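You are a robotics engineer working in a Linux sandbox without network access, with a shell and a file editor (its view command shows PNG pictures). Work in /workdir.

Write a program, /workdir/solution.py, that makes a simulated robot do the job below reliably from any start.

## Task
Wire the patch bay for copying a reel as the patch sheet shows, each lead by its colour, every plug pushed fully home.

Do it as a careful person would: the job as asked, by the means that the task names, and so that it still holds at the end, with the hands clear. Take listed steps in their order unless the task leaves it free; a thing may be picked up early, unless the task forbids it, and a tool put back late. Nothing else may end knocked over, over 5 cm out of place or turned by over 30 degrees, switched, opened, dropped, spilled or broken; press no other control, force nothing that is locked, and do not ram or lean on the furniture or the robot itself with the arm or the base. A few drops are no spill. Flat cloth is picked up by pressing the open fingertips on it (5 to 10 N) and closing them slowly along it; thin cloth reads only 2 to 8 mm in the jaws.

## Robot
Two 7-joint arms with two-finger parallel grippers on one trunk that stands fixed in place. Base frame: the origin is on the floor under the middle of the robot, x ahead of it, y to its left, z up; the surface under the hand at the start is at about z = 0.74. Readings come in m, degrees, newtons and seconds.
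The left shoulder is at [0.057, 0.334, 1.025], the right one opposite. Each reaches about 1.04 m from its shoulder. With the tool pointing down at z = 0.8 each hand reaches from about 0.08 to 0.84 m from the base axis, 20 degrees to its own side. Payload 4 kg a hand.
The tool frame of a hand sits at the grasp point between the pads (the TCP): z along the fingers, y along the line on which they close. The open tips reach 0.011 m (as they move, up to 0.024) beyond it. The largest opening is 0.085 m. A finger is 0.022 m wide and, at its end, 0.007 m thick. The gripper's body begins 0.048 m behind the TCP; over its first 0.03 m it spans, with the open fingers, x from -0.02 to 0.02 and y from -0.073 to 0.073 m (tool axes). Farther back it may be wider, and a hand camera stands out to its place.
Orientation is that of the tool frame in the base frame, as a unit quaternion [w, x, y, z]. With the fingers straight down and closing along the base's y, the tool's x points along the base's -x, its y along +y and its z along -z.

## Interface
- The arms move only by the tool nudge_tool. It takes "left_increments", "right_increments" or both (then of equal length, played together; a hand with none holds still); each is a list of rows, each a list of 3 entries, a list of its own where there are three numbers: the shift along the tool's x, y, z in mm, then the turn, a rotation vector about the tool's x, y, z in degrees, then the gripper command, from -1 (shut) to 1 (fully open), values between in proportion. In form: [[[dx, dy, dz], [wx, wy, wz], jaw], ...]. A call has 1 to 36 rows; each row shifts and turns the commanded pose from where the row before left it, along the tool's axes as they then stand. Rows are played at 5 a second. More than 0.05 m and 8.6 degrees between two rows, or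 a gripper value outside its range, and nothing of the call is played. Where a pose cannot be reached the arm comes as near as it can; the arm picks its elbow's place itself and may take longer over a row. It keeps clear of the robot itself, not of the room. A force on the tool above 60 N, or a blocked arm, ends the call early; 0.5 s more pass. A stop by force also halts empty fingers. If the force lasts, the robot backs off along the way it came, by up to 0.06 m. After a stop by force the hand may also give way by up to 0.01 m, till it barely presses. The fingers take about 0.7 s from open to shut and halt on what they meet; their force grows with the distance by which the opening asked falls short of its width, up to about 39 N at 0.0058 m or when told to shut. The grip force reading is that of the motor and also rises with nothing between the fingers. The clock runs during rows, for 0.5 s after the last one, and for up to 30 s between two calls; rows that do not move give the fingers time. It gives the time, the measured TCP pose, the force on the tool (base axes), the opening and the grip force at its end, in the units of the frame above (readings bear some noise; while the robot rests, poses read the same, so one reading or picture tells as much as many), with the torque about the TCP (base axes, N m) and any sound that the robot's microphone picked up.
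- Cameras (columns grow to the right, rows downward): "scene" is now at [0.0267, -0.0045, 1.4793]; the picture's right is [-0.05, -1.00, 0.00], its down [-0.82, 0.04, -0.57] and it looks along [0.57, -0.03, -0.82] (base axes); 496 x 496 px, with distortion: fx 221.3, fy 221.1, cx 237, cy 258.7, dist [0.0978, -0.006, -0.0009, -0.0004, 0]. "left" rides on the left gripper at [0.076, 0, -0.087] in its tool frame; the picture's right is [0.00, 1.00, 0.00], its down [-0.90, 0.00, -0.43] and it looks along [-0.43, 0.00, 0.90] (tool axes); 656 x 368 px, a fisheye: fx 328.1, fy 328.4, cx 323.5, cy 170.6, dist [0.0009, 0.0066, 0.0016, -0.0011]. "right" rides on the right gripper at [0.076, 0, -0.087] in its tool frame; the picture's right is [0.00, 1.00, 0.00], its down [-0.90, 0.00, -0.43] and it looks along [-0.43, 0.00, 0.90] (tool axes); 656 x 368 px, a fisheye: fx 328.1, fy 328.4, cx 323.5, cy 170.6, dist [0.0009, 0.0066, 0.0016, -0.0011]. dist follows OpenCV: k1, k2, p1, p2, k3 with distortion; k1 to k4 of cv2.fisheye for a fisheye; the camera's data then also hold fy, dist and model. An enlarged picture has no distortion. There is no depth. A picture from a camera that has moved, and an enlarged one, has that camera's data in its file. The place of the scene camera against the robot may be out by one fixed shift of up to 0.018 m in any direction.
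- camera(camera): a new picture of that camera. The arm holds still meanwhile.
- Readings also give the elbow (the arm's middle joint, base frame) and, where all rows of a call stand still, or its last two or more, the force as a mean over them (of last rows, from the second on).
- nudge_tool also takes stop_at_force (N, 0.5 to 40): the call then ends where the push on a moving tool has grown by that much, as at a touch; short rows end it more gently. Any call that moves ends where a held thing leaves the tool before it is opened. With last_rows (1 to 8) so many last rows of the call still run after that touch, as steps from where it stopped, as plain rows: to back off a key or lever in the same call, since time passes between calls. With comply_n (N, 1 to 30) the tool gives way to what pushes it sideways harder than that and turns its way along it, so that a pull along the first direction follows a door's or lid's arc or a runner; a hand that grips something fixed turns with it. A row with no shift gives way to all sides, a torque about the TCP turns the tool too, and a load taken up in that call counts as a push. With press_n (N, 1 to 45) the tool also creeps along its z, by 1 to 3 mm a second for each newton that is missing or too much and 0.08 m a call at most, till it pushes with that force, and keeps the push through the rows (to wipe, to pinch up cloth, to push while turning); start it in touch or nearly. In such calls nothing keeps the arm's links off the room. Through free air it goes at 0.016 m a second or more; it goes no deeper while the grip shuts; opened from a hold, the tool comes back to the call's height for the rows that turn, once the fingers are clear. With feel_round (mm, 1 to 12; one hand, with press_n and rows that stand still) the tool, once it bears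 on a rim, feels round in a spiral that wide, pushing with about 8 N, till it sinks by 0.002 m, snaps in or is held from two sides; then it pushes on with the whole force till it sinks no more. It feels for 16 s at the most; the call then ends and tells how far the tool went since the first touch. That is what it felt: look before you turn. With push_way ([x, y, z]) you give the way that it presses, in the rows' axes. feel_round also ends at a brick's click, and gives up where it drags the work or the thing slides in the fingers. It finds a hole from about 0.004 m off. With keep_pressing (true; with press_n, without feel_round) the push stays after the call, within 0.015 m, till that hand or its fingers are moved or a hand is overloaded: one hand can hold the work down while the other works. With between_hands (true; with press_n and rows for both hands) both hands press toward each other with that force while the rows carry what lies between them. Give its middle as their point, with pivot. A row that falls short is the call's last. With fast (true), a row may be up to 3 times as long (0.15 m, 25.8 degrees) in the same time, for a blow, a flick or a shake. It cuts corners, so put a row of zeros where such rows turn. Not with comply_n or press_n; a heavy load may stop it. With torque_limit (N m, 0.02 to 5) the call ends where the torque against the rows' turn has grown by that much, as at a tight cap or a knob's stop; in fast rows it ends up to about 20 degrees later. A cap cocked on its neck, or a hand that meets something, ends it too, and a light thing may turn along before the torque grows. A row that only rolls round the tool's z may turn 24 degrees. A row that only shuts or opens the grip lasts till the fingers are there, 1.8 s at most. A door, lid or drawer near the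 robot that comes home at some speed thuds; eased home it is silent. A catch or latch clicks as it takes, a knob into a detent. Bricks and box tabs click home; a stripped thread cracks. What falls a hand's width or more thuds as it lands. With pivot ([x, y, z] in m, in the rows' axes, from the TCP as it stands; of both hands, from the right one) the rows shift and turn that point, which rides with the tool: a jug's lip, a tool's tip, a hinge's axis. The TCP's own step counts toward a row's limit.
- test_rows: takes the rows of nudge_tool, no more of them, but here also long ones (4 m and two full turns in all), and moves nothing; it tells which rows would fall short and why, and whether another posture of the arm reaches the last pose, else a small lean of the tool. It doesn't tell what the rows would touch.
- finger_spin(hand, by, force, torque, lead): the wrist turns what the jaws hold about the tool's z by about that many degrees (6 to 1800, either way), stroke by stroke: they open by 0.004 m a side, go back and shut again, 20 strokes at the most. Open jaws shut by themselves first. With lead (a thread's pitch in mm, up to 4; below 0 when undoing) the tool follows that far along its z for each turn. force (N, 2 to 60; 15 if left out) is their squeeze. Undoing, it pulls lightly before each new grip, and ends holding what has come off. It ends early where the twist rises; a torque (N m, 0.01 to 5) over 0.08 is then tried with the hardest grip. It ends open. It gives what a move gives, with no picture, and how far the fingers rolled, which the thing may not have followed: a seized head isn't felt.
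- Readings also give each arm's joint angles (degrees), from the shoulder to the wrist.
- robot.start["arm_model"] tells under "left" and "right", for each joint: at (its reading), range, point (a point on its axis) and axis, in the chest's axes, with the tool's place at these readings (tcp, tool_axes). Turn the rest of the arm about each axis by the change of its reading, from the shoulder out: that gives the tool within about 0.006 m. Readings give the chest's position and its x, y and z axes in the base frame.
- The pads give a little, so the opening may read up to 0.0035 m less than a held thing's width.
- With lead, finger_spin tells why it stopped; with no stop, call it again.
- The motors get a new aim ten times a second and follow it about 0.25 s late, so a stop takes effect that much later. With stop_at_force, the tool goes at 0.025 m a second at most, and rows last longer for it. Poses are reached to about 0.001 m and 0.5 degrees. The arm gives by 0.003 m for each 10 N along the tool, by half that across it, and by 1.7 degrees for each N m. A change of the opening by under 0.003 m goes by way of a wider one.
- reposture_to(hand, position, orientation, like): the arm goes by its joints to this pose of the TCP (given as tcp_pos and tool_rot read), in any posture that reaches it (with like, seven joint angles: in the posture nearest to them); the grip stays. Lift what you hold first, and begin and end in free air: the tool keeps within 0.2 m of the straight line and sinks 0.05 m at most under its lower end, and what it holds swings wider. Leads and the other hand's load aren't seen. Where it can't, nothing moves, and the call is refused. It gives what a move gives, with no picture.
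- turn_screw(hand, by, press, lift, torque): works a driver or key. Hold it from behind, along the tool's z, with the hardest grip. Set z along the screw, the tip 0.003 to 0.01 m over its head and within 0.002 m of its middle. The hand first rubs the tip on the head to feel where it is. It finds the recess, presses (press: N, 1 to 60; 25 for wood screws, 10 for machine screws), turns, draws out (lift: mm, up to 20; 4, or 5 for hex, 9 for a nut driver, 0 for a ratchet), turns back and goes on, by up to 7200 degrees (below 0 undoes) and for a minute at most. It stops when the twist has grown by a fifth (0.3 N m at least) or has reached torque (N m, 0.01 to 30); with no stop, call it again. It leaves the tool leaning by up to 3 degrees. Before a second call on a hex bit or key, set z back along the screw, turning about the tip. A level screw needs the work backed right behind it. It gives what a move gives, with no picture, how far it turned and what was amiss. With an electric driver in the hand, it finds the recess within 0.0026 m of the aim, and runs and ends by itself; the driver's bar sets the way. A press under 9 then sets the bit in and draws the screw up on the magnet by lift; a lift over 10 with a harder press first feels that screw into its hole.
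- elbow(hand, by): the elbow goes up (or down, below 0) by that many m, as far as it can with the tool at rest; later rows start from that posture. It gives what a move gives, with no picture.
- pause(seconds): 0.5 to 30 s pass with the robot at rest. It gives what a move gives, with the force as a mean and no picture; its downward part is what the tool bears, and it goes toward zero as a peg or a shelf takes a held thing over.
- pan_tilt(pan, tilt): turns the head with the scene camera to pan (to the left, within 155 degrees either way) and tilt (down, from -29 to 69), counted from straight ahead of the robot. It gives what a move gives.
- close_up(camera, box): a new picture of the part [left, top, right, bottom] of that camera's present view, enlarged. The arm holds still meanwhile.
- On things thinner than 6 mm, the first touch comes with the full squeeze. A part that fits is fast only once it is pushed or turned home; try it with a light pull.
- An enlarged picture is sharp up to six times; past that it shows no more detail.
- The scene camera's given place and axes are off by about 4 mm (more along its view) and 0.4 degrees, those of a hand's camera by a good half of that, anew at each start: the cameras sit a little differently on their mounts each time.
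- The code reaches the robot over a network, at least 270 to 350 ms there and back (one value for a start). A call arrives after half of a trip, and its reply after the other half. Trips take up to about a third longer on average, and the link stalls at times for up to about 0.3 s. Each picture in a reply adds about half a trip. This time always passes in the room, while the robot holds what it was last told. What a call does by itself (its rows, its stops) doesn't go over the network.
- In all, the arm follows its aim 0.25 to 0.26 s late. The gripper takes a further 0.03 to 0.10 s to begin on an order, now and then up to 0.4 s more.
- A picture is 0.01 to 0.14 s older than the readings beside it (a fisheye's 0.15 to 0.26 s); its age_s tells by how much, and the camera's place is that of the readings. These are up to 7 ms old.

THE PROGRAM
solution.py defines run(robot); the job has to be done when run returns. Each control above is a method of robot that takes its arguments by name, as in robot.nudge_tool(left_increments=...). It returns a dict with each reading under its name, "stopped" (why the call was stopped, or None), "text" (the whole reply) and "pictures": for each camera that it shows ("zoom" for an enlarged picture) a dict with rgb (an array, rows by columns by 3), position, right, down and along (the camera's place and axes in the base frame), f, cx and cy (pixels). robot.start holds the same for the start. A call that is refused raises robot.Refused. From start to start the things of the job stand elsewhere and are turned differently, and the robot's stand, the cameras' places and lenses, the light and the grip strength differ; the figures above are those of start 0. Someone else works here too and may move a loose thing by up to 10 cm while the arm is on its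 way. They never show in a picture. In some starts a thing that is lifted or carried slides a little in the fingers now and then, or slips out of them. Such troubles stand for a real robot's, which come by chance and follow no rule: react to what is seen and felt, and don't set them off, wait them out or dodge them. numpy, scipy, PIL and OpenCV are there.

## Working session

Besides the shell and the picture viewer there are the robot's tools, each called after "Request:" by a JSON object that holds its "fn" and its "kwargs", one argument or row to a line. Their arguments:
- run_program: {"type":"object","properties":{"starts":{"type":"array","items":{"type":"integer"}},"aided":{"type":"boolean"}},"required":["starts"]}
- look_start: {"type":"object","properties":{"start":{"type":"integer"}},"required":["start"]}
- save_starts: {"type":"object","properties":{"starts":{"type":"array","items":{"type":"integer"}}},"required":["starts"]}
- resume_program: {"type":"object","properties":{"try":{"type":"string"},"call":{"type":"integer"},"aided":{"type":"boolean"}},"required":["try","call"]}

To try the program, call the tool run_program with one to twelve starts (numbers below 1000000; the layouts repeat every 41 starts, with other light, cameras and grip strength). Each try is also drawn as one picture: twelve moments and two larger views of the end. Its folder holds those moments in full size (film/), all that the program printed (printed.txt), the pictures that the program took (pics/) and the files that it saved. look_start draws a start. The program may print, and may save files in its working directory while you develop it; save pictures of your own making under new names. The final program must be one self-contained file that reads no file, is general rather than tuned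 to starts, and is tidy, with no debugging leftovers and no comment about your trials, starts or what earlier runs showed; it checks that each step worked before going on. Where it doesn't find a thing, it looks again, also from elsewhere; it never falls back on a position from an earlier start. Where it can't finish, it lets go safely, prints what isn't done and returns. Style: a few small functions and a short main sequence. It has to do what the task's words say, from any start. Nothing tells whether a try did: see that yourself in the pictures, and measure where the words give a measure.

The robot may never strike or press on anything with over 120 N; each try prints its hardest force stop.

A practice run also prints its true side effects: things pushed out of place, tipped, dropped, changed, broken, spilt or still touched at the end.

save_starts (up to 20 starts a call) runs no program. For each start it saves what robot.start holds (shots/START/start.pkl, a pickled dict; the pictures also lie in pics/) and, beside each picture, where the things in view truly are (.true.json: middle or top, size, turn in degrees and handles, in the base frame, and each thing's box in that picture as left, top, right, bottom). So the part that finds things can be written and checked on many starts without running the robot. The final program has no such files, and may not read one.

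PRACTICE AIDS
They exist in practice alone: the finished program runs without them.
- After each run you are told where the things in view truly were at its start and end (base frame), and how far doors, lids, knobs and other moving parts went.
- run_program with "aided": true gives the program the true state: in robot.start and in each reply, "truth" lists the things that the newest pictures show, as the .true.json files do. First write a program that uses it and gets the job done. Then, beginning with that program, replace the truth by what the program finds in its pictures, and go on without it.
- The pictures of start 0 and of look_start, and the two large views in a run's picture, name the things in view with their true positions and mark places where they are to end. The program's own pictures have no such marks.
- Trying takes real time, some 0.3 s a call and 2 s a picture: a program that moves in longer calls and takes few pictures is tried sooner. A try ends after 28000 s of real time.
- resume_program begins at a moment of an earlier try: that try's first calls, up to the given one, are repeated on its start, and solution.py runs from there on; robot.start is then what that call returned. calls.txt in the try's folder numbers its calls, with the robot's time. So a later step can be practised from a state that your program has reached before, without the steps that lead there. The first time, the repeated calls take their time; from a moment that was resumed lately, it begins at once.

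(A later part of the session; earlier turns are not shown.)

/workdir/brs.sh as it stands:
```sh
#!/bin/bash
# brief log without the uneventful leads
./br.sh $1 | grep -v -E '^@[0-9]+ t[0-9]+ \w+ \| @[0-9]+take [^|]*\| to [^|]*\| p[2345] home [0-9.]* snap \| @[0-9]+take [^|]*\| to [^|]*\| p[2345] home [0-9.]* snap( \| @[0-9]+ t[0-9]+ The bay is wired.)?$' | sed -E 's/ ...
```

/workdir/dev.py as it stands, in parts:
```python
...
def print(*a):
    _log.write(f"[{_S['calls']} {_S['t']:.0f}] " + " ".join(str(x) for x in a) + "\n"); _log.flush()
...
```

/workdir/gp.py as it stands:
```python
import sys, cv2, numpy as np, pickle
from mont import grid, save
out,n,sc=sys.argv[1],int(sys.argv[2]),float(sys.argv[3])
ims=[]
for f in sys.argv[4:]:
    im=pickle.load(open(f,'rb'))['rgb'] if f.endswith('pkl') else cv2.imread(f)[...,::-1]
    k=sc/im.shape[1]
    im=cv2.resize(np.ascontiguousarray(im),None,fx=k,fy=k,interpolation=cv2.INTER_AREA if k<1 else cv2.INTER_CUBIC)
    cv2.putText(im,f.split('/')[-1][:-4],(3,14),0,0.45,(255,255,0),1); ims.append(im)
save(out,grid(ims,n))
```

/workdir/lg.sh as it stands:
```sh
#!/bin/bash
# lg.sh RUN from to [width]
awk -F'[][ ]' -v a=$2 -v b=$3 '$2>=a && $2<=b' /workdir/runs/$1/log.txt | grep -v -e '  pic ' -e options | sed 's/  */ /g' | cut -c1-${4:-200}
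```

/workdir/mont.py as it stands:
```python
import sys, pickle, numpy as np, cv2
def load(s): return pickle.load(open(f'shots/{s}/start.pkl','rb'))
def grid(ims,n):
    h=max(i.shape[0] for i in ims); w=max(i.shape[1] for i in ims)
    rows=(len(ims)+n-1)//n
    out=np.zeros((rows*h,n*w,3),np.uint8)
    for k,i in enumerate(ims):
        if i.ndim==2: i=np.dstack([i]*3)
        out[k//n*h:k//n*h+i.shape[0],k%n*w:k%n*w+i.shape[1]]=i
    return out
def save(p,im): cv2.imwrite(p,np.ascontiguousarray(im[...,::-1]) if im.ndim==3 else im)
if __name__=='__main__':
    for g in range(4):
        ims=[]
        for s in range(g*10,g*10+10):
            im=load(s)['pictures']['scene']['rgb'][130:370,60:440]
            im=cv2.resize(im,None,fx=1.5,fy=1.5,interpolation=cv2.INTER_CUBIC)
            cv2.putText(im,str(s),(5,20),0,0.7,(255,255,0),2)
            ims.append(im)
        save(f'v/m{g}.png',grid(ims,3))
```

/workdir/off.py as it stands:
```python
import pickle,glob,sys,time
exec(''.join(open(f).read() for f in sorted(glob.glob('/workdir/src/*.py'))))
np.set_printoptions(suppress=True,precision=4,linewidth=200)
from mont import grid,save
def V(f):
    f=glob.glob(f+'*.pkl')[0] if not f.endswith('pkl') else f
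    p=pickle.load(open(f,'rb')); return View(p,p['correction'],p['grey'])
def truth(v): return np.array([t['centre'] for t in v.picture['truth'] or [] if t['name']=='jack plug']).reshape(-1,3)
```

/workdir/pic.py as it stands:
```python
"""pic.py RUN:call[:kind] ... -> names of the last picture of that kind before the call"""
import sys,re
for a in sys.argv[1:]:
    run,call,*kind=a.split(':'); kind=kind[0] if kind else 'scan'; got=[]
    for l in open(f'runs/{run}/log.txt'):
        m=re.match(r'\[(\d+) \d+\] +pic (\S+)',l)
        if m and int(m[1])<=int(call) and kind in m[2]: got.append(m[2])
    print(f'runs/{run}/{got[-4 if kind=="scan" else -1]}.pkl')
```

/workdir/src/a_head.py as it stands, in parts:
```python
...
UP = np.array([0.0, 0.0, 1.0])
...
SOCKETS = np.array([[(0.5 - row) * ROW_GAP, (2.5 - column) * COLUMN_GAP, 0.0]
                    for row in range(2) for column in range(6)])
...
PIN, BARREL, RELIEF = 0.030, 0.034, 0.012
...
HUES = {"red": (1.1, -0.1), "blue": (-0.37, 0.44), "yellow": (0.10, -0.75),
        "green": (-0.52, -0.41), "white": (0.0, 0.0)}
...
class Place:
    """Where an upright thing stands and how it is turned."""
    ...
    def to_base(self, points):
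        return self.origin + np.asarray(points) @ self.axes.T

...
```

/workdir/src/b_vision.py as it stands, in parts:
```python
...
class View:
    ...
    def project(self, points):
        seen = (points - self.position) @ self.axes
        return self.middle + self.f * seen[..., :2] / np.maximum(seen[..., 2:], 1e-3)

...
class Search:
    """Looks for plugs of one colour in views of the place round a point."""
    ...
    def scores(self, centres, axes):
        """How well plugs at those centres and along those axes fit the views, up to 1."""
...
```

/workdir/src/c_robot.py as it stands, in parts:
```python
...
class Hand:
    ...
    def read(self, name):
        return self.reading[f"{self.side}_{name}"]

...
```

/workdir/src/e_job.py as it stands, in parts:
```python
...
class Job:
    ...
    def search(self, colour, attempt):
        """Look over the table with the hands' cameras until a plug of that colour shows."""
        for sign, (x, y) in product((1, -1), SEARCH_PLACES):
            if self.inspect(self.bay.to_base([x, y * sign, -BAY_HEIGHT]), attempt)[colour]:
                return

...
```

```bash
cd /workdir; ./brs.sh 031_start70,031_start73,031_start65,031_start77,031_start71,031_start59 2600
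```

```text
031_start70
@125 t273 yellow | @130take l h-122 t80 | MOVED | @158take l h-74 t30 | to 3 h175 | p2 snap | @201take l h81 t-80 a-0.031 b7 | MOVED | @225take l h119 t-78 | to 11 h175 | p6 | p0 snap
@289 t643 red | @294take l h-101 t30 | to 0 h175 | p2 snap | @336take l h155 t-78 | to 10 h175 | p3 | p0 | sweep | p2 snap
@415 t900 green | @420take r h113 t80 | MOVED | @448take r h85 t30 | to 4 h185 | p2 snap | @479 {} stopped in row 7 (right hand): force | @492take r h-112 t-78 | to 6 h185 | p3 snap
@532 t1169 white | @537take l h-108 t80 | MOVED | @565take l h-89 t30 | to 7 h175 | p2 snap | @603take l h94 t-80 | MOVED | @625 t1421 FORCE left [16.1, -9.1, -10.7] [0.5244, 0.0899, 0.9332] | @627 {} stopped in row 3 (left hand): the force on the tool passed its limit at 78 N | @627 t1427 FORCE left [15.1, -5.2, -17.3] [0.5377, 0.0849, 0.9644] | @628 t1429 FORCE left [2.0, 3.4, -4.2] [0.6135, 0.0896, 1.107] | @630take r h-109 t-78 | to 5 h258 | p2 snap | @663 t1512 The bay is wired.
031_start73
@129 t250 yellow | @134take l h-124 t80 | MOVED | @164take l h-75 t30 | to 3 h175 | INJECT | @191 t410 !! injected | replug | @202 t436 FORCE left [-4.3, -0.3, 2.0] [0.62, -0.1136, 0.8235] | @204 {} stopped in row 2 (left hand): force | @204 t443 FORCE left [-0.7, 3.1, -3.8] [0.621, -0.1119, 0.8905] | @204 t443 SHORT left ([ 0.6211 -0.1112 0.8905] h175 d120) for ([ 0.4349 -0.0945 1.239 ] h-85 d30) [ 25 58 -50 | put_down | @207 {} stopped in row 1 (left hand): force | @207 t450 FORCE left [-0.2, 2.3, -6.5] [0.6185, -0.1043, 0.8994] | @207 t450 SHORT left ([ 0.6186 -0.1036 0.8994] h176 d117) for ([ 0.4294 -0.152 0.7943] h-80 d40) [ 24 58 -50 6 | @210 t466 !! the left hand did not get where it was sent | @225take l h88 d11 t69 | MOVED | @248take l h-29 t80 | MOVED | search | @313take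 r h-60 d-13 t93 | MOVED
@418 t930 green | @423take r h93 t30 | to 4 h185 | p2 | p0 | sweep | INJECT | @489 t1075 !! injected | replug | to 4 h185 | p2 | p0 | sweep | p3 | sweep | p2 snap | @612take r h-118 t-78 | to 6 h185 | INJECT | @635 t1367 !! injected | replug | to 6 h185 | p10 | p0 snap
@726 t1520 white | @731take l h-129 t80 | MOVED | @759take l h-109 t30 | to 7 h175 | p2 snap | @802take r h85 t-78 | to 5 h258 | p2 snap
@838 t1781 yellow | @843take r h-54 t80 | MOVED | @867take r h-99 t80 | MOVED | @891take l h-109 d10 t70 | MOVED | @923take l h1 d23 t57 | @933 t2047 !! the left hand has no clean grip on the yellow plug | @952take l h35 t80 | put_down | @962 {} stopped in row 4 (left hand): force | @962 t2118 SHORT left ([0.4675 0.1511 0.9236] h36 d80) for ([0.5027 0.0777 0.8009] h-100 d90) [ 20 24 -14 102 1 | @964 {'heard': 'thud'} None | @965 t2128 !! moved | @976take l h75 t80 | @983 t2166 FORCE left [-3.4, 4.0, 9.8] [0.378, 0.0413, 0.7737] | MOVED | @1004take r h99 t80 | MOVED | @1030take r h104 t80 | MOVED | @1058take r h110 t80 | MOVED | @1077 t2431 Not plugged in: yellow
031_start65
@128 t255 yellow | @133take r h-127 t80 | MOVED | @158take l h-79 t30 | to 3 h175 | p2 | p0 | @220 t476 !! the plug jams in its socket | replug | @231 t502 FORCE left [-1.7, 3.3, 2.2] [0.6707, -0.1635, 0.8221] | to 3 h175 | p2 | p0 | sweep | p2 snap | @315take r h136 d23 t-78 | to 11 h165 | p3 snap
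@352 t761 red | @357take l h-80 t30 | to 0 h175 | p2 snap | @400take l h136 t-78 | to 10 h175 | p3 snap | @436 {} stopped in row 6 (left hand): force | @438 {} stopped in row 4 (left hand): force
@525 t1139 white | @530take l h-108 t80 | MOVED | @558take l h-86 t30 | to 7 h175 | p2 snap | @602take r h100 t-78 | to 5 h258 | p2 | p0 | sweep | p2 | sweep | p2 | sweep | p2 | sweep | p2 | sweep | p4 | sweep | p2 snap | @809 t1693 The bay is wired.
031_start77
@46 t88 blue | @51take r h68 t30 | to 2 h185 | p2 snap | @91take r h-90 t-80 a0.035 | MOVED | @113take r h-119 t-78 | to 8 h185 | p2 snap
@145 t320 yellow | @150take l h-112 t30 | to 3 h175 | INJECT | @175 t404 !! injected | replug | to 3 h175 | p2 | p0 snap | @234take r h-106 t-80 a0.035 b-7 | MOVED | @258take r h-123 t-78 | to 11 h185 | p2 snap
@288 t677 red | @293take l h-104 t30 | to 0 h175 | p2 snap | @336take l h128 t-78 | to 10 h175 | INJECT | @365 t858 !! injected | replug | to 10 h165 | put_down | p1 @392 t957 !! the plug has slid in the jaws | @403take l h104 t-78 | to 10 h175 | p5 | p0 snap
@470 t1094 green | @475take r h123 t80 | MOVED | @495 t1164 REACH joint 6 | @495 t1164 SHORT right ([ 0.6741 -0.4768 1.0399] h90 d65) for ([ 0.6789 -0.4784 0.9391] h90 d65) [-26 65 -45 5 | @503take r h89 t30 | to 4 h185 | p2 snap | @543take r h-106 d10 t-78 | to 6 h185 | p2 snap
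@579 t1341 white | @584take l h-115 t80 b7 | MOVED | @612take l h-84 t30 | to 7 h175 | INJECT | @635 t1498 !! injected | replug | to 7 h175 | p4 | p0 snap | @706take r h136 t-78 | to 5 h258 | p5 snap | @760 t1765 The bay is wired.
031_start71
@46 t95 blue | @51take r h58 t30 | to 2 h185 | p2 snap | replug | @100 {'heard': 'pop'} None | to 2 h175 | p2 snap | replug | @146 {'heard': 'pop'} None | to 2 h185 | p2 snap | @182take r h-124 t-78 | to 8 h185 | p2 snap
@306 t735 red | @311take l h-73 t30 | to 0 h175 | p3 snap | @355take l h153 t-78 | to 10 h175 | p2 | p0 | sweep | p3 | sweep | p2 snap
@548 t1221 white | @553take l h-65 t30 | to 7 h175 | p2 | p0 | sweep | p2 snap | @636take r h128 t-78 b7 | @640 t1409 !! the white plug has moved | @641 t1410 REACH joint 4 | @653take r h128 t-78 b7 | to 5 h258 | p2 snap | @688 t1518 The bay is wired.
031_start59
@125 t259 yellow | @130take r h-55 t80 | MOVED | @159take l h-59 t30 | to 3 h175 | p2 snap | @199take l h104 t-78 | to 11 h175 | p2 snap
@235 t539 red | @240take l h-105 t30 | to 0 h175 | p2 snap | @278take l h152 t-78 | to 10 h175 | p2 snap | @308 {} stopped in row 7 (left hand): force | @310 {} stopped in row 5 (left hand): force
@396 t908 white | @401take l h-104 t80 | MOVED | @429take l h-107 t30 | to 7 h175 | p2 snap | @472take r h83 t-78 | to 5 h258 | p2 | p0 | sweep | p2 snap | @548 t1240 The bay is wired.
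```

```bash
cd /workdir && ./lg.sh 031_start70 596 631 230; grep -n -i "pop" runs/031_start70/log.txt | head; python gp.py v/a.png 3 620 $(python pic.py 031_start70:600:scan 031_start70:603:inspect 031_start70:625:scan 031_start70:625:inspect 031_start70:663:scan 031_start70:640:take)
```

```text
[598 1332] > advance [white]
[598 1332] > inspect [[0.6175 0.3258 0.7475], 0]
[602 1342] < inspect {white: [P([0.6151 0.3247 0.7475] h94 d-0 s0.96 e[-1, 0, 0])]} cpu 1.3
[603 1342] > take [left, G(P([0.6151 0.3247 0.7475] h94 d-0 s0.96 e[-1, 0, 0]) open 0.022 tilt -80 along 0.0 bank 0), white]
[610 1356] grip left 0.0 0.0148 35.5 ([0.6167 0.3234 0.7658] h-85 d100) [-0.2, -1.2, 0.3] [0.3984, 0.3893, 1.2629] [ -9 56 -28 79 39 58 52]
[610 1356] > put_down [left, white]
[615 1389] grip left 0.026 0.0267 0.1 ([ 0.5492 -0.0104 0.7685] h60 d90) [0.0, -0.4, 1.1] [0.3513, 0.1393, 1.2651] [ 34 55 -1 71 0 54 -95]
[616 1396] ! advance the white plug had to be moved first
[616 1396] Trying again: the white plug had to be moved first
[616 1396] > scan []
[622 1411] > advance [white]
[622 1411] > inspect [[0.578 0.0479 0.7475], 0]
[625 1421] FORCE left [16.1, -9.1, -10.7] [0.5244, 0.0899, 0.9332]
[626 1421] < inspect {white: [P([0.576 0.0477 0.7475] h-109 d-0 s0.97 e[0, -1, 0])]} cpu 3.0
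[627 1427] EXTRA nudge_tool {} stopped in row 3 (left hand): the force on the tool passed its limit at 78 N (the readings are from after the stop); the commanded pose is now the measured one
[627 1427] FORCE left [15.1, -5.2, -17.3] [0.5377, 0.0849, 0.9644]
[628 1429] FORCE left [2.0, 3.4, -4.2] [0.6135, 0.0896, 1.107]
[630 1433] > take [right, G(P([0.576 0.0477 0.7475] h-109 d-0 s0.97 e[0, -1, 0]) open 0.02 tilt -78 along 0.0 bank 0), white]
```

View /workdir/v/a.png

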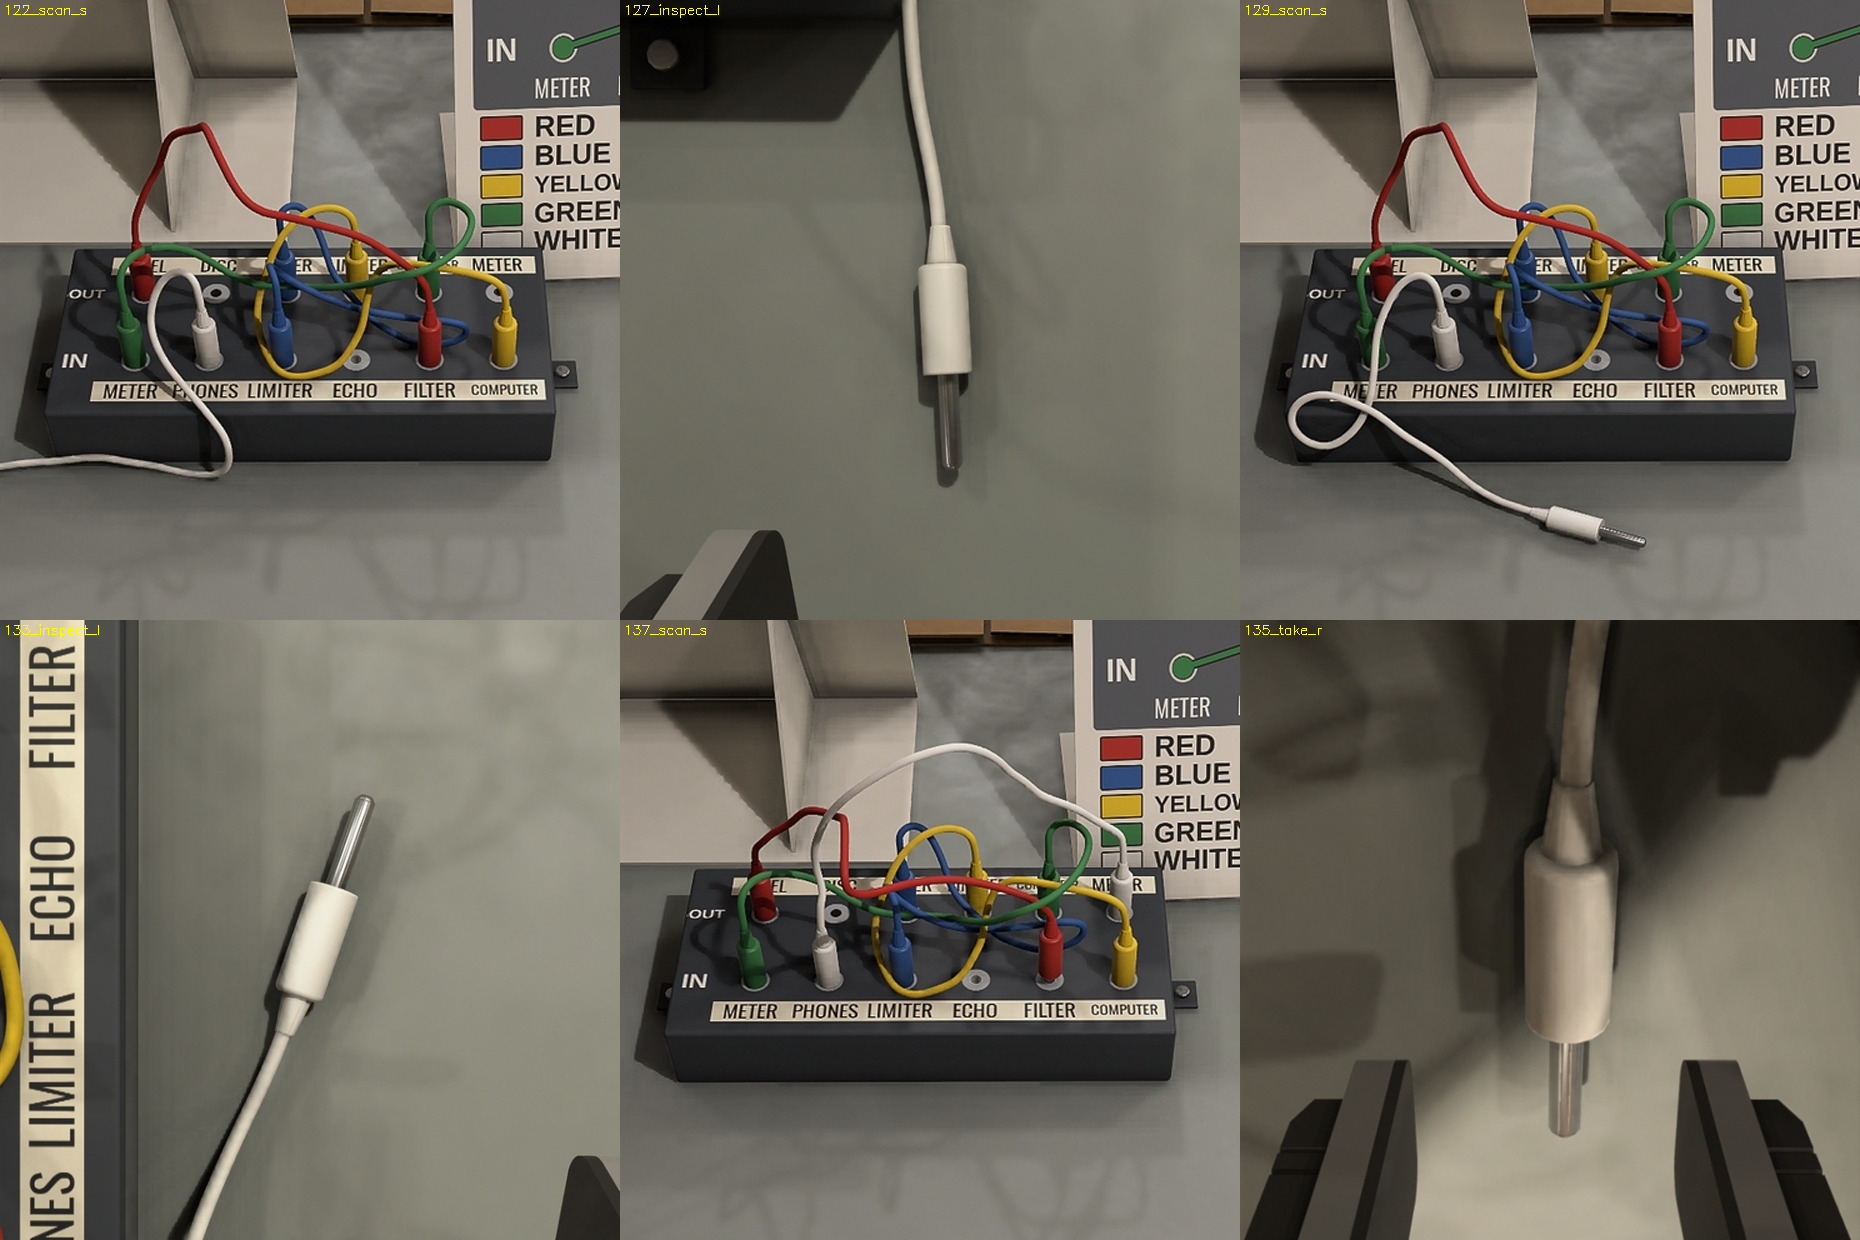

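```bash
cd /workdir && cat > t23.py <<'E'
from off import *
import re
R=[]
H=np.arange(-0.004,0.0201,0.001)
for run in sorted(glob.glob('runs/029_*')+glob.glob('runs/030_*')+glob.glob('runs/031_*')):
    log=open(run+'/log.txt').read()
    m=re.search(r'cal Place\(\[([^]]*)\] (\S+)\)',log); bay=Place(*map(float,m[1].split()),float(m[2])); S=bay.to_base(SOCKETS)
    for f in sorted(glob.glob(run+'/*_scan_*.pkl'))[::4][:26]:
        v=V(f); T=truth(v)
        if len(T)!=10: continue
        for ci,c in enumerate(HUES):
            s=None
            for t in T[2*ci:2*ci+2]:
                d=np.linalg.norm((S-t)[:,:2],axis=1); k=d.argmin()
                if d[k]<0.004 and t[2]>0.79:
                    s=s or Search([v],c,bay.origin)
                    cs=S[k]+(BARREL/2+H)[:,None]*UP
                    R.append((f,c,k,t[2]-0.798,s.scores(cs,np.broadcast_to(-UP,cs.shape))))
pickle.dump(R,open('t23.pkl','wb'))
E
python t23.py; cat > t24.py <<'E'
import pickle,numpy as np
from collections import Counter
np.set_printoptions(suppress=True,precision=2,linewidth=200)
R=pickle.load(open('t23.pkl','rb')); H=np.arange(-4,21)
for c in ('red','blue','yellow','green','white'):
    r=[x for x in R if x[1]==c and x[3]<0.003]
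    gain=np.array([x[4][H>=4].max()-x[4][abs(H)<=1].max() for x in r])
    print(c,len(r),sorted(Counter(int(H[x[4].argmax()]) for x in r).items()),'gain',np.percentile(gain,[5,50,95,99,100]),'score',np.percentile([x[4].max() for x in r],[0,5,50]))
seen=set()
for x in R:
    if x[3]>=0.003 and (x[0][:17],x[1],x[2],round(x[3],3)) not in seen:
        seen.add((x[0][:17],x[1],x[2],round(x[3],3))); print(x[0][5:20],x[1],x[2],round(x[3]*1000),H[x[4].argmax()],round(x[4].max(),2),round(x[4][H>=4].max()-x[4][abs(H)<=1].max(),2))
E
python t24.py
```

```text
red 482 [(-4, 15), (-3, 7), (-2, 34), (-1, 77), (0, 207), (1, 95), (2, 24), (3, 12), (4, 4), (5, 7)] gain [-0.18 -0.1  -0.    0.05  0.08] score [0.45 0.56 0.8 ]
blue 817 [(-4, 90), (-3, 28), (-2, 20), (-1, 58), (0, 278), (1, 226), (2, 56), (3, 17), (4, 3), (5, 1), (6, 1), (7, 3), (8, 7), (9, 4), (10, 5), (12, 7), (13, 3), (14, 1), (15, 6), (16, 2), (18, 1)] gain [-0.13 -0.07  0.01  0.09  0.18] score [0.02 0.35 0.62]
yellow 688 [(-4, 8), (-3, 9), (-2, 21), (-1, 34), (0, 317), (1, 131), (2, 60), (3, 50), (4, 29), (5, 3), (6, 4), (7, 1), (8, 2), (9, 1), (10, 6), (11, 3), (12, 5), (14, 2), (15, 2)] gain [-0.16 -0.1   0.03  0.12  0.16] score [0.33 0.49 0.85]
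green 339 [(-4, 28), (-3, 7), (-2, 8), (-1, 73), (0, 112), (1, 30), (2, 19), (3, 15), (4, 8), (5, 9), (6, 2), (8, 2), (9, 1), (10, 5), (11, 5), (12, 3), (13, 7), (16, 1), (18, 1), (19, 2), (20, 1)] gain [-0.15 -0.09  0.06  0.12  0.15] score [0.25 0.46 0.72]
white 157 [(-4, 23), (-3, 88), (-2, 21), (-1, 11), (0, 2), (1, 3), (2, 1), (4, 1), (10, 2), (12, 1), (13, 1), (15, 2), (17, 1)] gain [-0.36 -0.19  0.04  0.16  0.23] score [0.03 0.23 0.57]
030_start46/078 green 4 5 6 0.64 0.03
030_start46/176 green 4 6 4 0.6 0.02
031_start65/046 yellow 3 7 7 0.7 0.14
031_start70/137 red 10 8 7 0.82 0.08
031_start73/048 yellow 3 12 12 0.67 0.21
031_start73/120 green 4 11 15 0.75 0.17
031_start73/135 green 6 11 10 0.88 0.23
031_start77/046 yellow 3 12 11 0.9 0.29
031_start77/082 red 10 18 16 0.79 0.32
031_start77/136 white 7 12 14 0.67 0.26
```

```bash
cd /workdir && ./lg.sh 031_start73 191 340 200 | grep -v -e '> scan' -e Trying -e '! advance' -e '> advance' -e 'inspect {}' | cut -c1-190 | head -50; grep -n options runs/031_start73/log.txt | sed -n '6,8p;13,22p' | cut -c1-220
```

```text
[197 420] > replug [yellow, 3]
[202 436] FORCE left [-4.3, -0.3, 2.0] [0.62, -0.1136, 0.8235]
[202 436] grip left 0.0 0.0151 34.9 ([ 0.6201 -0.1129 0.8235] h175 d120) [-4.3, -0.3, 2.0] [0.3976, 0.1767, 1.2287] [ 25 62 -46 72 79 58 93]
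[204 443] EXTRA nudge_tool {} stopped in row 2 (left hand): the force on the tool changed by as much as was asked; the commanded pose now lies on the row's line, as far along as the tool got
[204 443] FORCE left [-0.7, 3.1, -3.8] [0.621, -0.1119, 0.8905]
[204 443] SHORT left ([ 0.6211 -0.1112 0.8905] h175 d120) for ([ 0.4349 -0.0945 1.239 ] h-85 d30) [ 25 58 -50 68 74 64 100]
[204 443] TEXT left joints allow a turn about the tool's z of: [70.0, -350.0] stopped in row 2 (left hand): the force on the tool changed by as much as was asked; the commanded pose now lies
[204 443] > put_down [left, yellow]
[207 450] EXTRA nudge_tool {} stopped in row 1 (left hand): the force on the tool changed by as much as was asked; the commanded pose now lies on the row's line, as far along as the tool got
[207 450] FORCE left [-0.2, 2.3, -6.5] [0.6185, -0.1043, 0.8994]
[207 450] SHORT left ([ 0.6186 -0.1036 0.8994] h176 d117) for ([ 0.4294 -0.152 0.7943] h-80 d40) [ 24 58 -50 65 69 67 105]
[207 450] TEXT left joints allow a turn about the tool's z of: [70.0, -350.0] stops so far: 1 stopped in row 1 (left hand): the force on the tool changed by as much as was asked; the command
[209 459] grip left 0.026 0.0266 0.0 ([ 0.6189 -0.1056 0.8418] h175 d117) [-0.6, -0.1, -0.9] [0.3941, 0.1825, 1.2322] [ 25 61 -46 69 73 61 99]
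[210 466] ! replug the left hand did not get where it was sent
[216 474] > inspect [[0.4871 0.1189 0.7475], 1]
[220 483] < inspect {yellow: [P([0.4862 0.1198 0.7517] h88 d11 s0.99 e[-1, 1, 1])]} cpu 2.3
[220 483] > inspect [[0.5459 0.0306 0.7475], 1]
[225 491] > take [left, G(P([0.4862 0.1198 0.7517] h88 d11 s0.99 e[-1, 1, 1]) open 0.022 tilt 69 along 0.0 bank 0), yellow]
[231 506] grip left 0.0 0.0149 36.8 ([0.4862 0.117 0.77 ] h88 d80) [-0.9, 0.0, 0.2] [0.2867, 0.1247, 1.3099] [ 43 47 18 95 -6 45 -114]
[231 506] > put_down [left, yellow]
[236 531] grip left 0.026 0.0255 0.5 ([0.4855 0.0461 0.7699] h-79 d79) [-0.1, -0.3, 0.3] [0.3608, 0.2686, 1.3135] [ 12 47 -26 100 20 30 34]
[243 545] > inspect [[0.4889 0.0403 0.7475], 1]
[247 555] < inspect {yellow: [P([0.4891 0.0406 0.7475] h-29 d-0 s0.96 e[0, 0, 0])]} cpu 2.3
[248 555] > take [left, G(P([0.4891 0.0406 0.7475] h-29 d-0 s0.96 e[0, 0, 0]) open 0.022 tilt 80 along 0.0 bank 0), yellow]
[254 568] grip left 0.0 0.0149 36.8 ([0.4841 0.0425 0.7658] h-29 d80) [-1.3, 0.8, 0.9] [0.3193, 0.1992, 1.3307] [ 28 44 -10 104 19 24 -22]
[254 568] > put_down [left, yellow]
[259 592] grip left 0.026 0.0265 0.0 ([ 0.4476 -0.0795 0.7701] h-99 d90) [-1.3, -0.2, 0.3] [0.3547, 0.1537, 1.2654] [ 32 55 -28 79 29 53 32]
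[266 608] > search [yellow, 1]
[266 608] > inspect [[0.4339 0.209 0.74 ], 1]
[270 616] < inspect {red: [P([0.4935 0.2072 0.7475] h-77 d-0 s0.97 e[0, 0, -1])]} cpu 2.6
[270 616] > inspect [[0.5539 0.2093 0.74 ], 1]
[274 625] < inspect {red: [P([0.4941 0.2063 0.7475] h-77 d-0 s0.99 e[0, 0, -1]), P([0.5316 0.2098 0.7475] h-83 d-0 s0.99 e[0, -1, 0])], white: [P([0.6331 0.2033 0.7515] h-137 d-29 s0.83 e[-1
[274 625] > inspect [[0.6739 0.2096 0.74 ], 1]
[278 631] < inspect {white: [P([0.6683 0.1749 0.7475] h-128 d-0 s0.98 e[1, 0, 0]), P([0.6338 0.2025 0.7475] h-129 d-0 s0.98 e[0, 0, 0])]} cpu 2.0
[278 631] > inspect [[0.4342 0.089 0.74 ], 1]
[282 637] > inspect [[0.5542 0.0893 0.74 ], 1]
[286 643] > inspect [[0.6742 0.0896 0.74 ], 1]
[290 648] > inspect [[0.4335 0.329 0.74 ], 1]
[294 655] > inspect [[0.5535 0.3293 0.74 ], 1]
[298 663] > inspect [[0.6735 0.3296 0.74 ], 1]
[302 668] > inspect [[ 0.4345 -0.031 0.74 ], 1]
[308 680] < inspect {yellow: [P([ 0.4575 -0.0633 0.7573] h-61 d-16 s0.86 e[1, -1, 3])]} cpu 1.6
[308 680] > inspect [[ 0.4575 -0.0633 0.7573], 1]
[312 685] < inspect {yellow: [P([ 0.4572 -0.0623 0.7553] h-60 d-13 s0.86 e[1, 0, 0])]} cpu 2.1
[313 685] > take [right, G(P([ 0.4572 -0.0623 0.7553] h-60 d-13 s0.86 e[1, 0, 0]) open 0.022 tilt 93 along 0.0 bank 0), yellow]
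[320 701] grip right 0.0 0.0147 36.2 ([ 0.4564 -0.0596 0.7703] h-60 d80) [0.2, 0.2, 0.3] [0.2615, -0.1091, 1.3188] [ 49 45 14 98 0 40 -99]
[320 701] > put_down [right, yellow]
[325 725] grip right 0.026 0.0258 0.1 ([ 0.4317 -0.1692 0.7662] h-80 d103) [-0.2, 0.1, -0.1] [0.3174, -0.2693, 1.3517] [ 15 39 2 116 -32 28 -64]
[332 745] > inspect [[0.493 0.207 0.7475], 0]
[336 754] < inspect {red: [P([0.5312 0.2105 0.7475] h-83 d-0 s0.98 e[-1, 0, 0]), P([0.4938 0.2069 0.7475] h-77 d-0 s0.98 e[0, 0, -1])]} cpu 2.3
183:[247 555]   options ['6.5 l t80 a0.0 b0 None', '6.6 r t80 a0.0 b0 None', '6.9 l t80 a-0.031 b0 None', '7.0 r t80 a-0.031 b0 None', '7.1 l t-80 a0.0 b0 None', '7.2 r t-80 a0.0 b0 None', '7.5 l t-80 a-0.031 b0 None', '
242:[312 685]   options ['6.7 r t93 a0.0 b0 None', '6.8 l t93 a0.0 b0 None', '6.9 r t93 a0.035 b0 None', '7.0 l t93 a0.035 b0 None', '7.1 r t93 a-0.031 b0 None', '7.2 l t93 a-0.031 b0 None', '7.3 r t-93 a0.0 b0 None', '7
260:[336 754]   options ['0.3 l t30 a0.0 b0 0', '0.4 l t30 a0.0 b0 0', '1.7 l t30 a0.0 b7 0', '1.7 l t30 a0.0 b-7 0', '1.8 l t30 a0.0 b-7 0', '2.5 l t30 a0.0 b7 0', '6.3 l t80 a0.0 b0 None', '6.4 l t80 a0.0 b0 None']
518:[758 1600]   options ['0.4 l t30 a0.0 b0 7', '0.5 l t30 a0.0 b0 7', '1.8 l t30 a0.0 b7 7', '1.8 l t30 a0.0 b-7 7', '1.9 l t30 a0.0 b7 7', '1.9 l t30 a0.0 b-7 7', '6.4 l t80 a0.0 b0 None', '6.5 l t80 a0.0 b0 None']
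546:[799 1691]   options ['0.4 l t-78 a0.0 b0 5', '0.6 l t-68 a0.0 b0 5', '0.8 r t-78 a0.0 b0 5', '0.8 l t-58 a0.0 b0 5', '1.0 r t-68 a0.0 b0 5', '1.2 r t-58 a0.0 b0 5', '1.8 l t-78 a0.0 b7 5', '1.8 l t-78 a0.0 b-7 5']
575:[842 1789]   options ['0.9 l t30 a0.0 b0 3', '2.3 l t30 a0.0 b7 3', '2.3 l t30 a0.0 b-7 3', '6.6 r t80 a0.0 b0 None', '6.8 r t80 a0.035 b0 None', '6.9 l t80 a0.0 b0 None', '7.0 r t80 a-0.031 b0 None', '7.1 l t80 a0.0
593:[866 1863]   options ['6.8 r t80 a0.0 b0 None', '6.8 l t80 a0.0 b0 None', '7.0 r t80 a0.035 b0 None', '7.0 l t80 a0.035 b0 None', '7.2 r t80 a-0.031 b0 None', '7.2 l t80 a-0.031 b0 None', '7.4 r t-80 a0.0 b0 None', '
611:[890 1940]   options ['6.8 l t70 a0.0 b0 None', '6.9 r t70 a0.0 b0 None', '7.0 l t70 a0.035 b0 None', '7.1 r t70 a0.035 b0 None', '7.2 l t70 a-0.031 b0 None', '7.3 r t70 a-0.031 b0 None', '7.4 l t-70 a0.0 b0 None', '
633:[920 2016]   options ['7.0 l t57 a0.0 b0 None', '7.2 l t57 a0.035 b0 None', '7.2 r t90 a0.0 b0 None', '7.2 l t90 a0.0 b0 None', '7.3 r t57 a0.0 b0 None', '7.4 l t57 a-0.031 b0 None', '7.5 r t57 a0.035 b0 None', '7.6 
656:[949 2078]   options ['0.9 r t30 a0.0 b0 3', '2.3 r t30 a0.0 b7 3', '2.3 r t30 a0.0 b-7 3', '6.6 l t80 a0.0 b0 None', '6.7 r t68 a0.0 b0 None', '6.8 l t80 a0.035 b0 None', '6.8 l t68 a0.0 b0 None', '6.9 r t80 a0.0 b0
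678:[975 2149]   options ['2.3 r t30 a0.0 b7 3', '6.8 l t80 a0.0 b0 None', '6.9 r t80 a0.0 b0 None', '7.0 l t80 a0.035 b0 None', '7.1 r t80 a0.035 b0 None', '7.2 l t80 a-0.031 b0 None', '7.3 r t80 a-0.031 b0 None', '7.4 
701:[1003 2231]   options ['6.5 r t80 a0.0 b0 None', '6.5 l t80 a0.0 b0 None', '6.7 r t80 a0.035 b0 None', '6.7 l t80 a0.035 b0 None', '6.9 r t80 a-0.031 b0 None', '6.9 l t80 a-0.031 b0 None', '7.1 r t-80 a0.0 b0 None', 
723:[1029 2302]   options ['6.4 r t80 a0.0 b0 None', '6.6 r t80 a0.035 b0 None', '6.6 l t80 a0.0 b0 None', '6.8 r t80 a-0.031 b0 None', '6.8 l t80 a0.035 b0 None', '7.0 r t-80 a0.0 b0 None', '7.0 l t80 a-0.031 b0 None', 
```

```bash
cd /workdir && python - <<'E'
from off import *
import subprocess
fs=subprocess.check_output('python pic.py '+' '.join(f'031_start73:{c}:scan' for c in (197,216,243,266,332,838,862,886,915,945,971,999,1025,1053,1077)),shell=True,text=True).split()
ims=[]
for f in fs:
    n=int(f.split('/')[-1][:3]); v=V(f'runs/031_start73/{n+1:03d}'); im=cv2.resize(v.picture['rgb'],(380,int(380*v.picture['rgb'].shape[0]/v.picture['rgb'].shape[1]))); cv2.putText(im,str(n),(3,14),0,0.5,(255,255,0),1); ims.append(im)
save('v/a.png',grid(ims,5))
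E
./lg.sh 031_start73 838 1077 200 | grep -e '> take' -e 'grip .* 0.026' -e 'test:' | cut -c1-130
```

```text
[843 1789] > take [right, G(P([ 0.4439 -0.1453 0.7475] h-54 d-0 s0.86 e[1, -1, -1]) open 0.022 tilt 80 along 0.0 bank 0), yellow]
[855 1831] grip right 0.026 0.0264 0.1 ([ 0.4485 -0.0415 0.775 ] h-99 d90) [-0.5, 0.2, 0.1] [0.2919, -0.1541, 1.3291] [ 38 43 2 98
[867 1863] > take [right, G(P([ 0.4502 -0.0413 0.7475] h-99 d-0 s0.83 e[2, 1, -4]) open 0.022 tilt 80 along 0.0 bank 0), yellow]
[879 1907] grip right 0.026 0.0262 0.0 ([0.4471 0.062 0.7688] h-100 d90) [0.9, 0.1, 0.3] [0.2701, -0.0836, 1.294] [ 50 50 10 84 -1
[891 1940] > take [left, G(P([0.4489 0.059 0.7509] h-109 d10 s0.81 e[0, 0, 0]) open 0.022 tilt 70 along 0.0 bank 0), yellow]
[903 1982] grip left 0.026 0.0264 0.1 ([0.4479 0.1674 0.7695] h-100 d80) [-1.2, -0.5, 0.3] [0.3643, 0.4087, 1.3038] [-14 49 -44 11
[923 2025] > take [left, G(P([0.4645 0.1641 0.7613] h1 d23 s0.68 e[1, 1, 10]) open 0.022 tilt 57 along 0.0 bank 0), yellow]
[931 2039] grip left 0.026 0.0263 0.1 ([0.461 0.1644 0.7813] h2 d80) [-0.1, 0.6, 0.5] [0.2849, 0.2321, 1.3675] [ 25 36 -1 118 17 1
[932 2040] grip left 0.026 0.0263 0.0 ([0.461 0.1644 0.7813] h2 d80) [0.3, -0.9, -0.6] [0.2849, 0.2321, 1.3675] [ 25 36 -1 118 17 
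[952 2089] > take [left, G(P([0.4725 0.1521 0.7475] h35 d-0 s0.87 e[0, 0, -1]) open 0.022 tilt 80 along 0.0 bank 0), yellow]
[964 2120] grip left 0.026 0.0263 0.1 ([0.4673 0.1512 0.9231] h36 d80) [-0.6, -0.1, 0.0] [0.224, 0.2772, 1.4129] [ 20 24 -14 102 1
[976 2149] > take [left, G(P([0.3792 0.0444 0.7475] h75 d-0 s0.75 e[-1, 2, -1]) open 0.022 tilt 80 along 0.0 bank 0), yellow]
[988 2192] grip left 0.026 0.0259 0.2 ([ 0.4471 -0.0145 0.7826] h100 d90) [0.5, 0.2, 0.5] [0.2478, 0.0875, 1.3133] [ 53 46 19 91 -
[1004 2231] > take [right, G(P([ 0.4522 -0.0105 0.7475] h99 d-0 s0.97 e[1, 1, -1]) open 0.022 tilt 80 along 0.0 bank 0), yellow]
[1014 2272] grip right 0.026 0.0264 0.0 ([ 0.4497 -0.1199 0.7727] h100 d90) [0.3, 0.6, -0.1] [0.3557, -0.3004, 1.3232] [ 7 46 -32 
[1030 2302] > take [right, G(P([ 0.4498 -0.1137 0.7475] h104 d-0 s0.98 e[1, 2, -1]) open 0.022 tilt 80 along 0.0 bank 0), yellow]
[1042 2344] grip right 0.026 0.0263 0.1 ([ 0.4323 -0.2196 0.7719] h80 d90) [-0.2, -0.2, -0.4] [0.3252, -0.3387, 1.3498] [ -1 39 -2
[1058 2373] > take [right, G(P([ 0.4339 -0.2095 0.7475] h110 d-0 s0.98 e[0, 1, -1]) open 0.022 tilt 80 along 0.0 bank 0), yellow]
[1070 2418] grip right 0.026 0.0263 0.0 ([ 0.4314 -0.315 0.7717] h80 d90) [-0.8, -0.2, 1.0] [0.3069, -0.4, 1.3586] [-14 38 -23 120
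```

View /workdir/v/a.png

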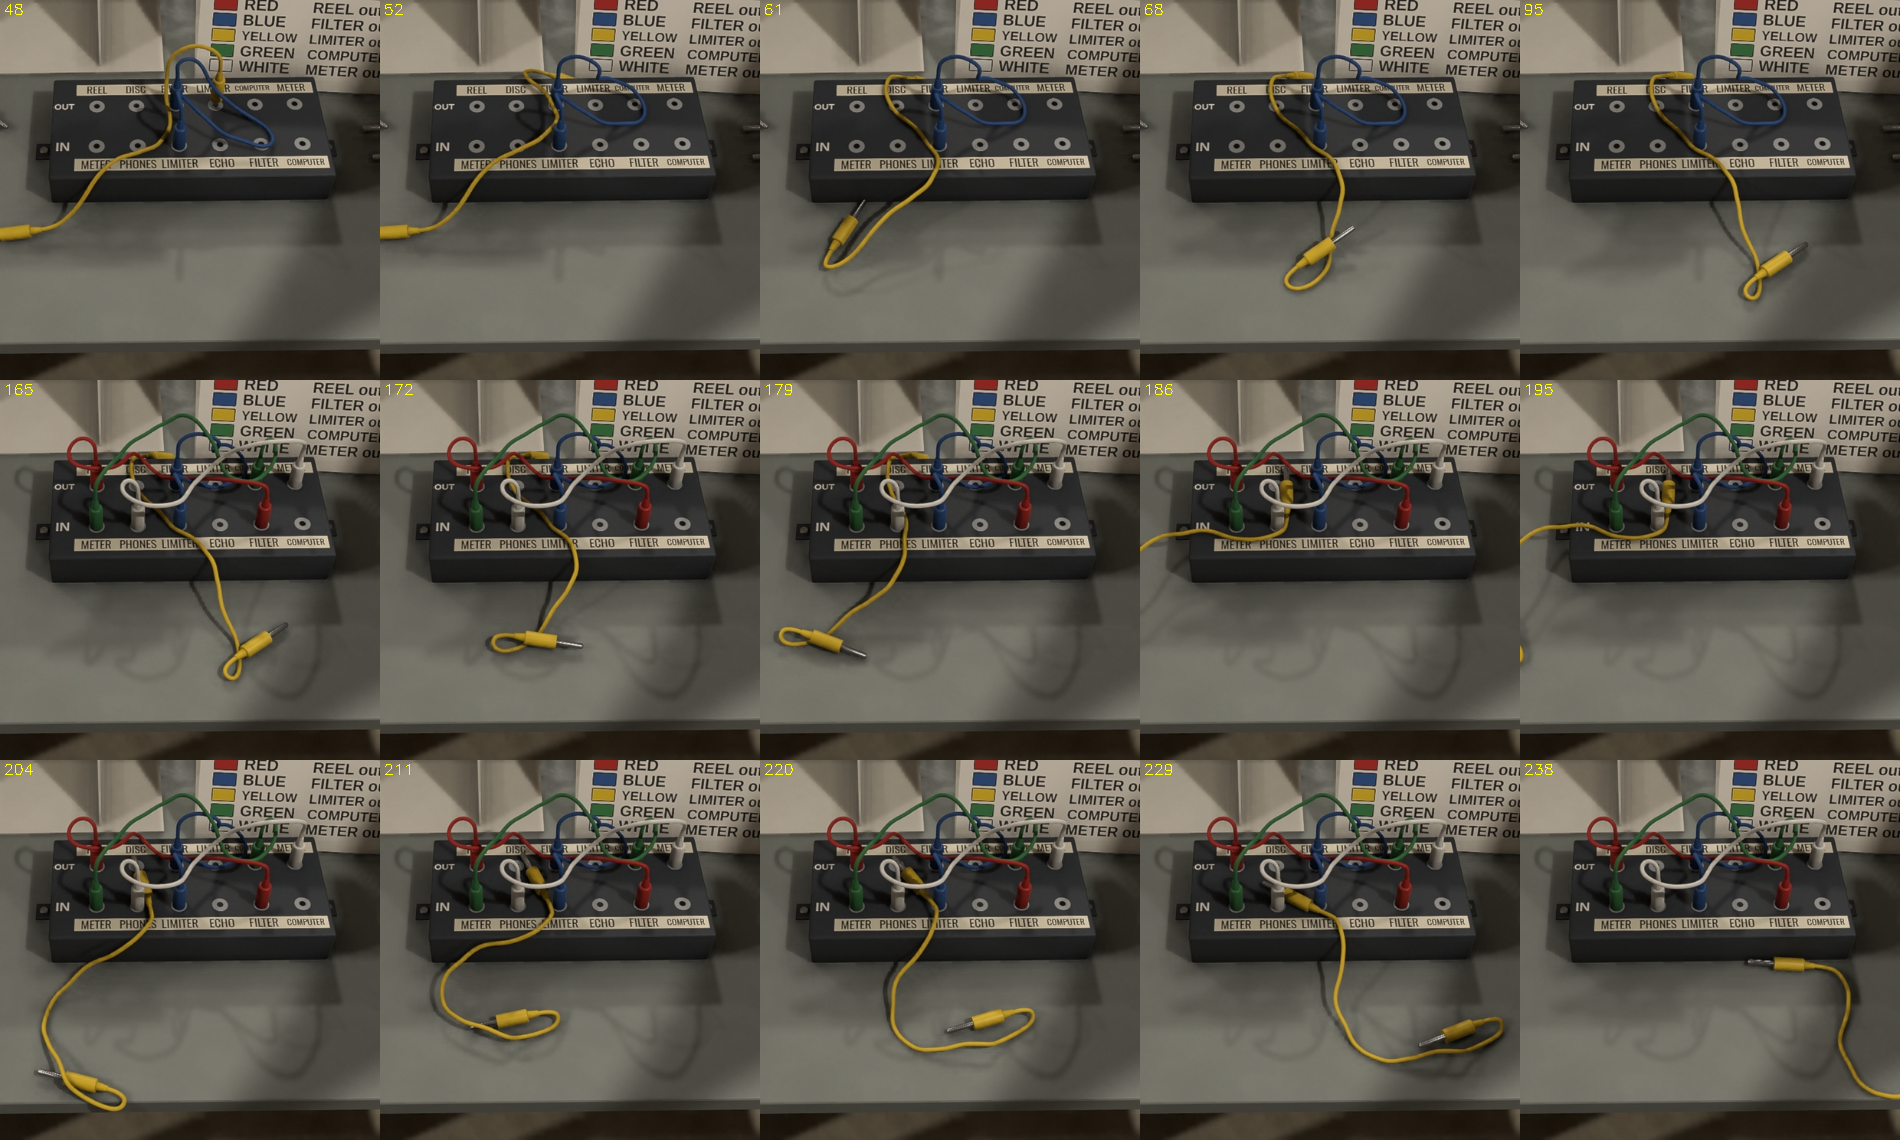

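```bash
cd /workdir && sed -n 1,40p t14.py | cut -c1-200; cat > t25.py <<'E'
from off import *
import re
R=pickle.load(open('t23.pkl','rb')); H=np.arange(-4,21); seen=set(); ims=[]
def crop(x):
    v=V(x[0]); log=open(x[0].rsplit('/',1)[0]+'/log.txt').read()
    m=re.search(r'cal Place\(\[([^]]*)\] (\S+)\)',log); bay=Place(*map(float,m[1].split()),float(m[2])); s=bay.to_base(SOCKETS)[x[2]]
    q=v.project(s).astype(int); im=cv2.resize(v.picture['rgb'][q[1]-60:q[1]+22,q[0]-22:q[0]+22],None,fx=4,fy=4,interpolation=cv2.INTER_CUBIC)
    cv2.putText(im,f'{x[3]*1000:.0f} {x[1]}',(3,14),0,0.5,(255,255,0),1); return im
for x in R:
    if x[3]>=0.003 and (x[0][:17],x[1],x[2],round(x[3],3)) not in seen:
        seen.add((x[0][:17],x[1],x[2],round(x[3],3))); ims.append(crop(x))
neg=[x for x in R if x[3]<0.003]; rs=np.random.default_rng(0)
for c in HUES:
    n=[x for x in neg if x[1]==c]; ims+=[crop(n[i]) for i in rs.choice(len(n),4)]
save('v/a.png',grid(ims,10))
E
python t25.py
```

```text
# offline dry run of the planner over all layouts
from off import *
import builtins
L=pickle.load(open('lays.pkl','rb'))
class FH(Hand):
    def __init__(s,side): s.side,s.sign,s.offset,s.opening=side,1 if side=='left' else -1,0,0.03
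    def reaches(s,*p): return s.spans(*p)
    def pose(s): return s.p
    def press(s,*a): pass
    def park(s): pass
    def carry(s,*p): s.p=p[-1]
    def move(s,*p,**k): s.p=p[-1]
f=lambda p: p and f"{p[0].side[0]}{p[1].tilt:.0f}"+({0:'',ON_PIN:'p',ON_RELIEF:'r'}[p[1].along])+(f">{p[2].socket}h{p[2].heading:.0f}" if p[2] else '')
for s in map(int,sys.argv[1:]) if sys.argv[1:] else range(40):
    d=L[s]; bx,by=d['bay']; bx=min(max(bx,0.555),0.705); by={33:0.009}.get(s,by)
    j=Job.__new__(Job); j.hands=[FH('left'),FH('right')]; j.bay=Place(bx,by,0.79,0); j.level=0.7475
    c,yaw=d['sheet'] or ([bx+0.18,by-0.25,0],-96); o=np.array(c[:2])-0.0965*direction(yaw+90)[:2]; j.sheet=Place(*o,0.74,yaw+90)
    for h in j.hands: h.bay=j.bay
    j.wiring=dict(red=(0,10),blue=(2,8),yellow=(3,11),green=(4,6),white=(5,7)); j.filled={}; j.misses=[]; j.setbacks=dict.fromkeys(HUES,0)
    j.loose={c:[Plug(np.r_[p[:2],0.7475],unit(a*[1,1,0]),0.98) for p,a in l[1]] for c,l in zip(HUES,d['leads'])}
    out=f'{s:2d} {bx:.3f} {by:+.3f}'
    def move(p,c):
        h=p[0]; h.p=p[1].pose; h.hold=p[1].hold; j.put_down(h,c)
        if h.p.position[2]<0.77: return None
        hd=h.p.heading+(180 if h.hold.tilt<0 else 0); tip=h.p.position+h.p.axes@h.hold.tip
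        return Plug(np.r_[(tip-0.047*direction(hd))[:2],0.7475],direction(hd),0.98)
    for c in sorted(HUES,key=lambda c:(c=='white',min([p.centre[0] for p in j.loose[c]]+[9]))):
        out+=f' | {c[0]}'
        plugs=j.loose[c]
        for k in range(5):
            p=j.plan(c,plugs,np.inf); out+=' '+str(f(p))
            if not p: break
            if p[2]:
                j.filled[p[2].socket]=c
                if not j.empty_sockets(c): break
                y=SOCKETS[p[2].socket][1]; g=p[0].sign
                plugs=j.loose[c]=[Plug(j.bay.to_base([-.11,y+g*(0.19+np.clip(0.07-g*y,0,0.05)),-0.0425]),direction(125*g),0.98)]
            else:
                q=move(p,c)
                if q is None: out+='!'; break
```

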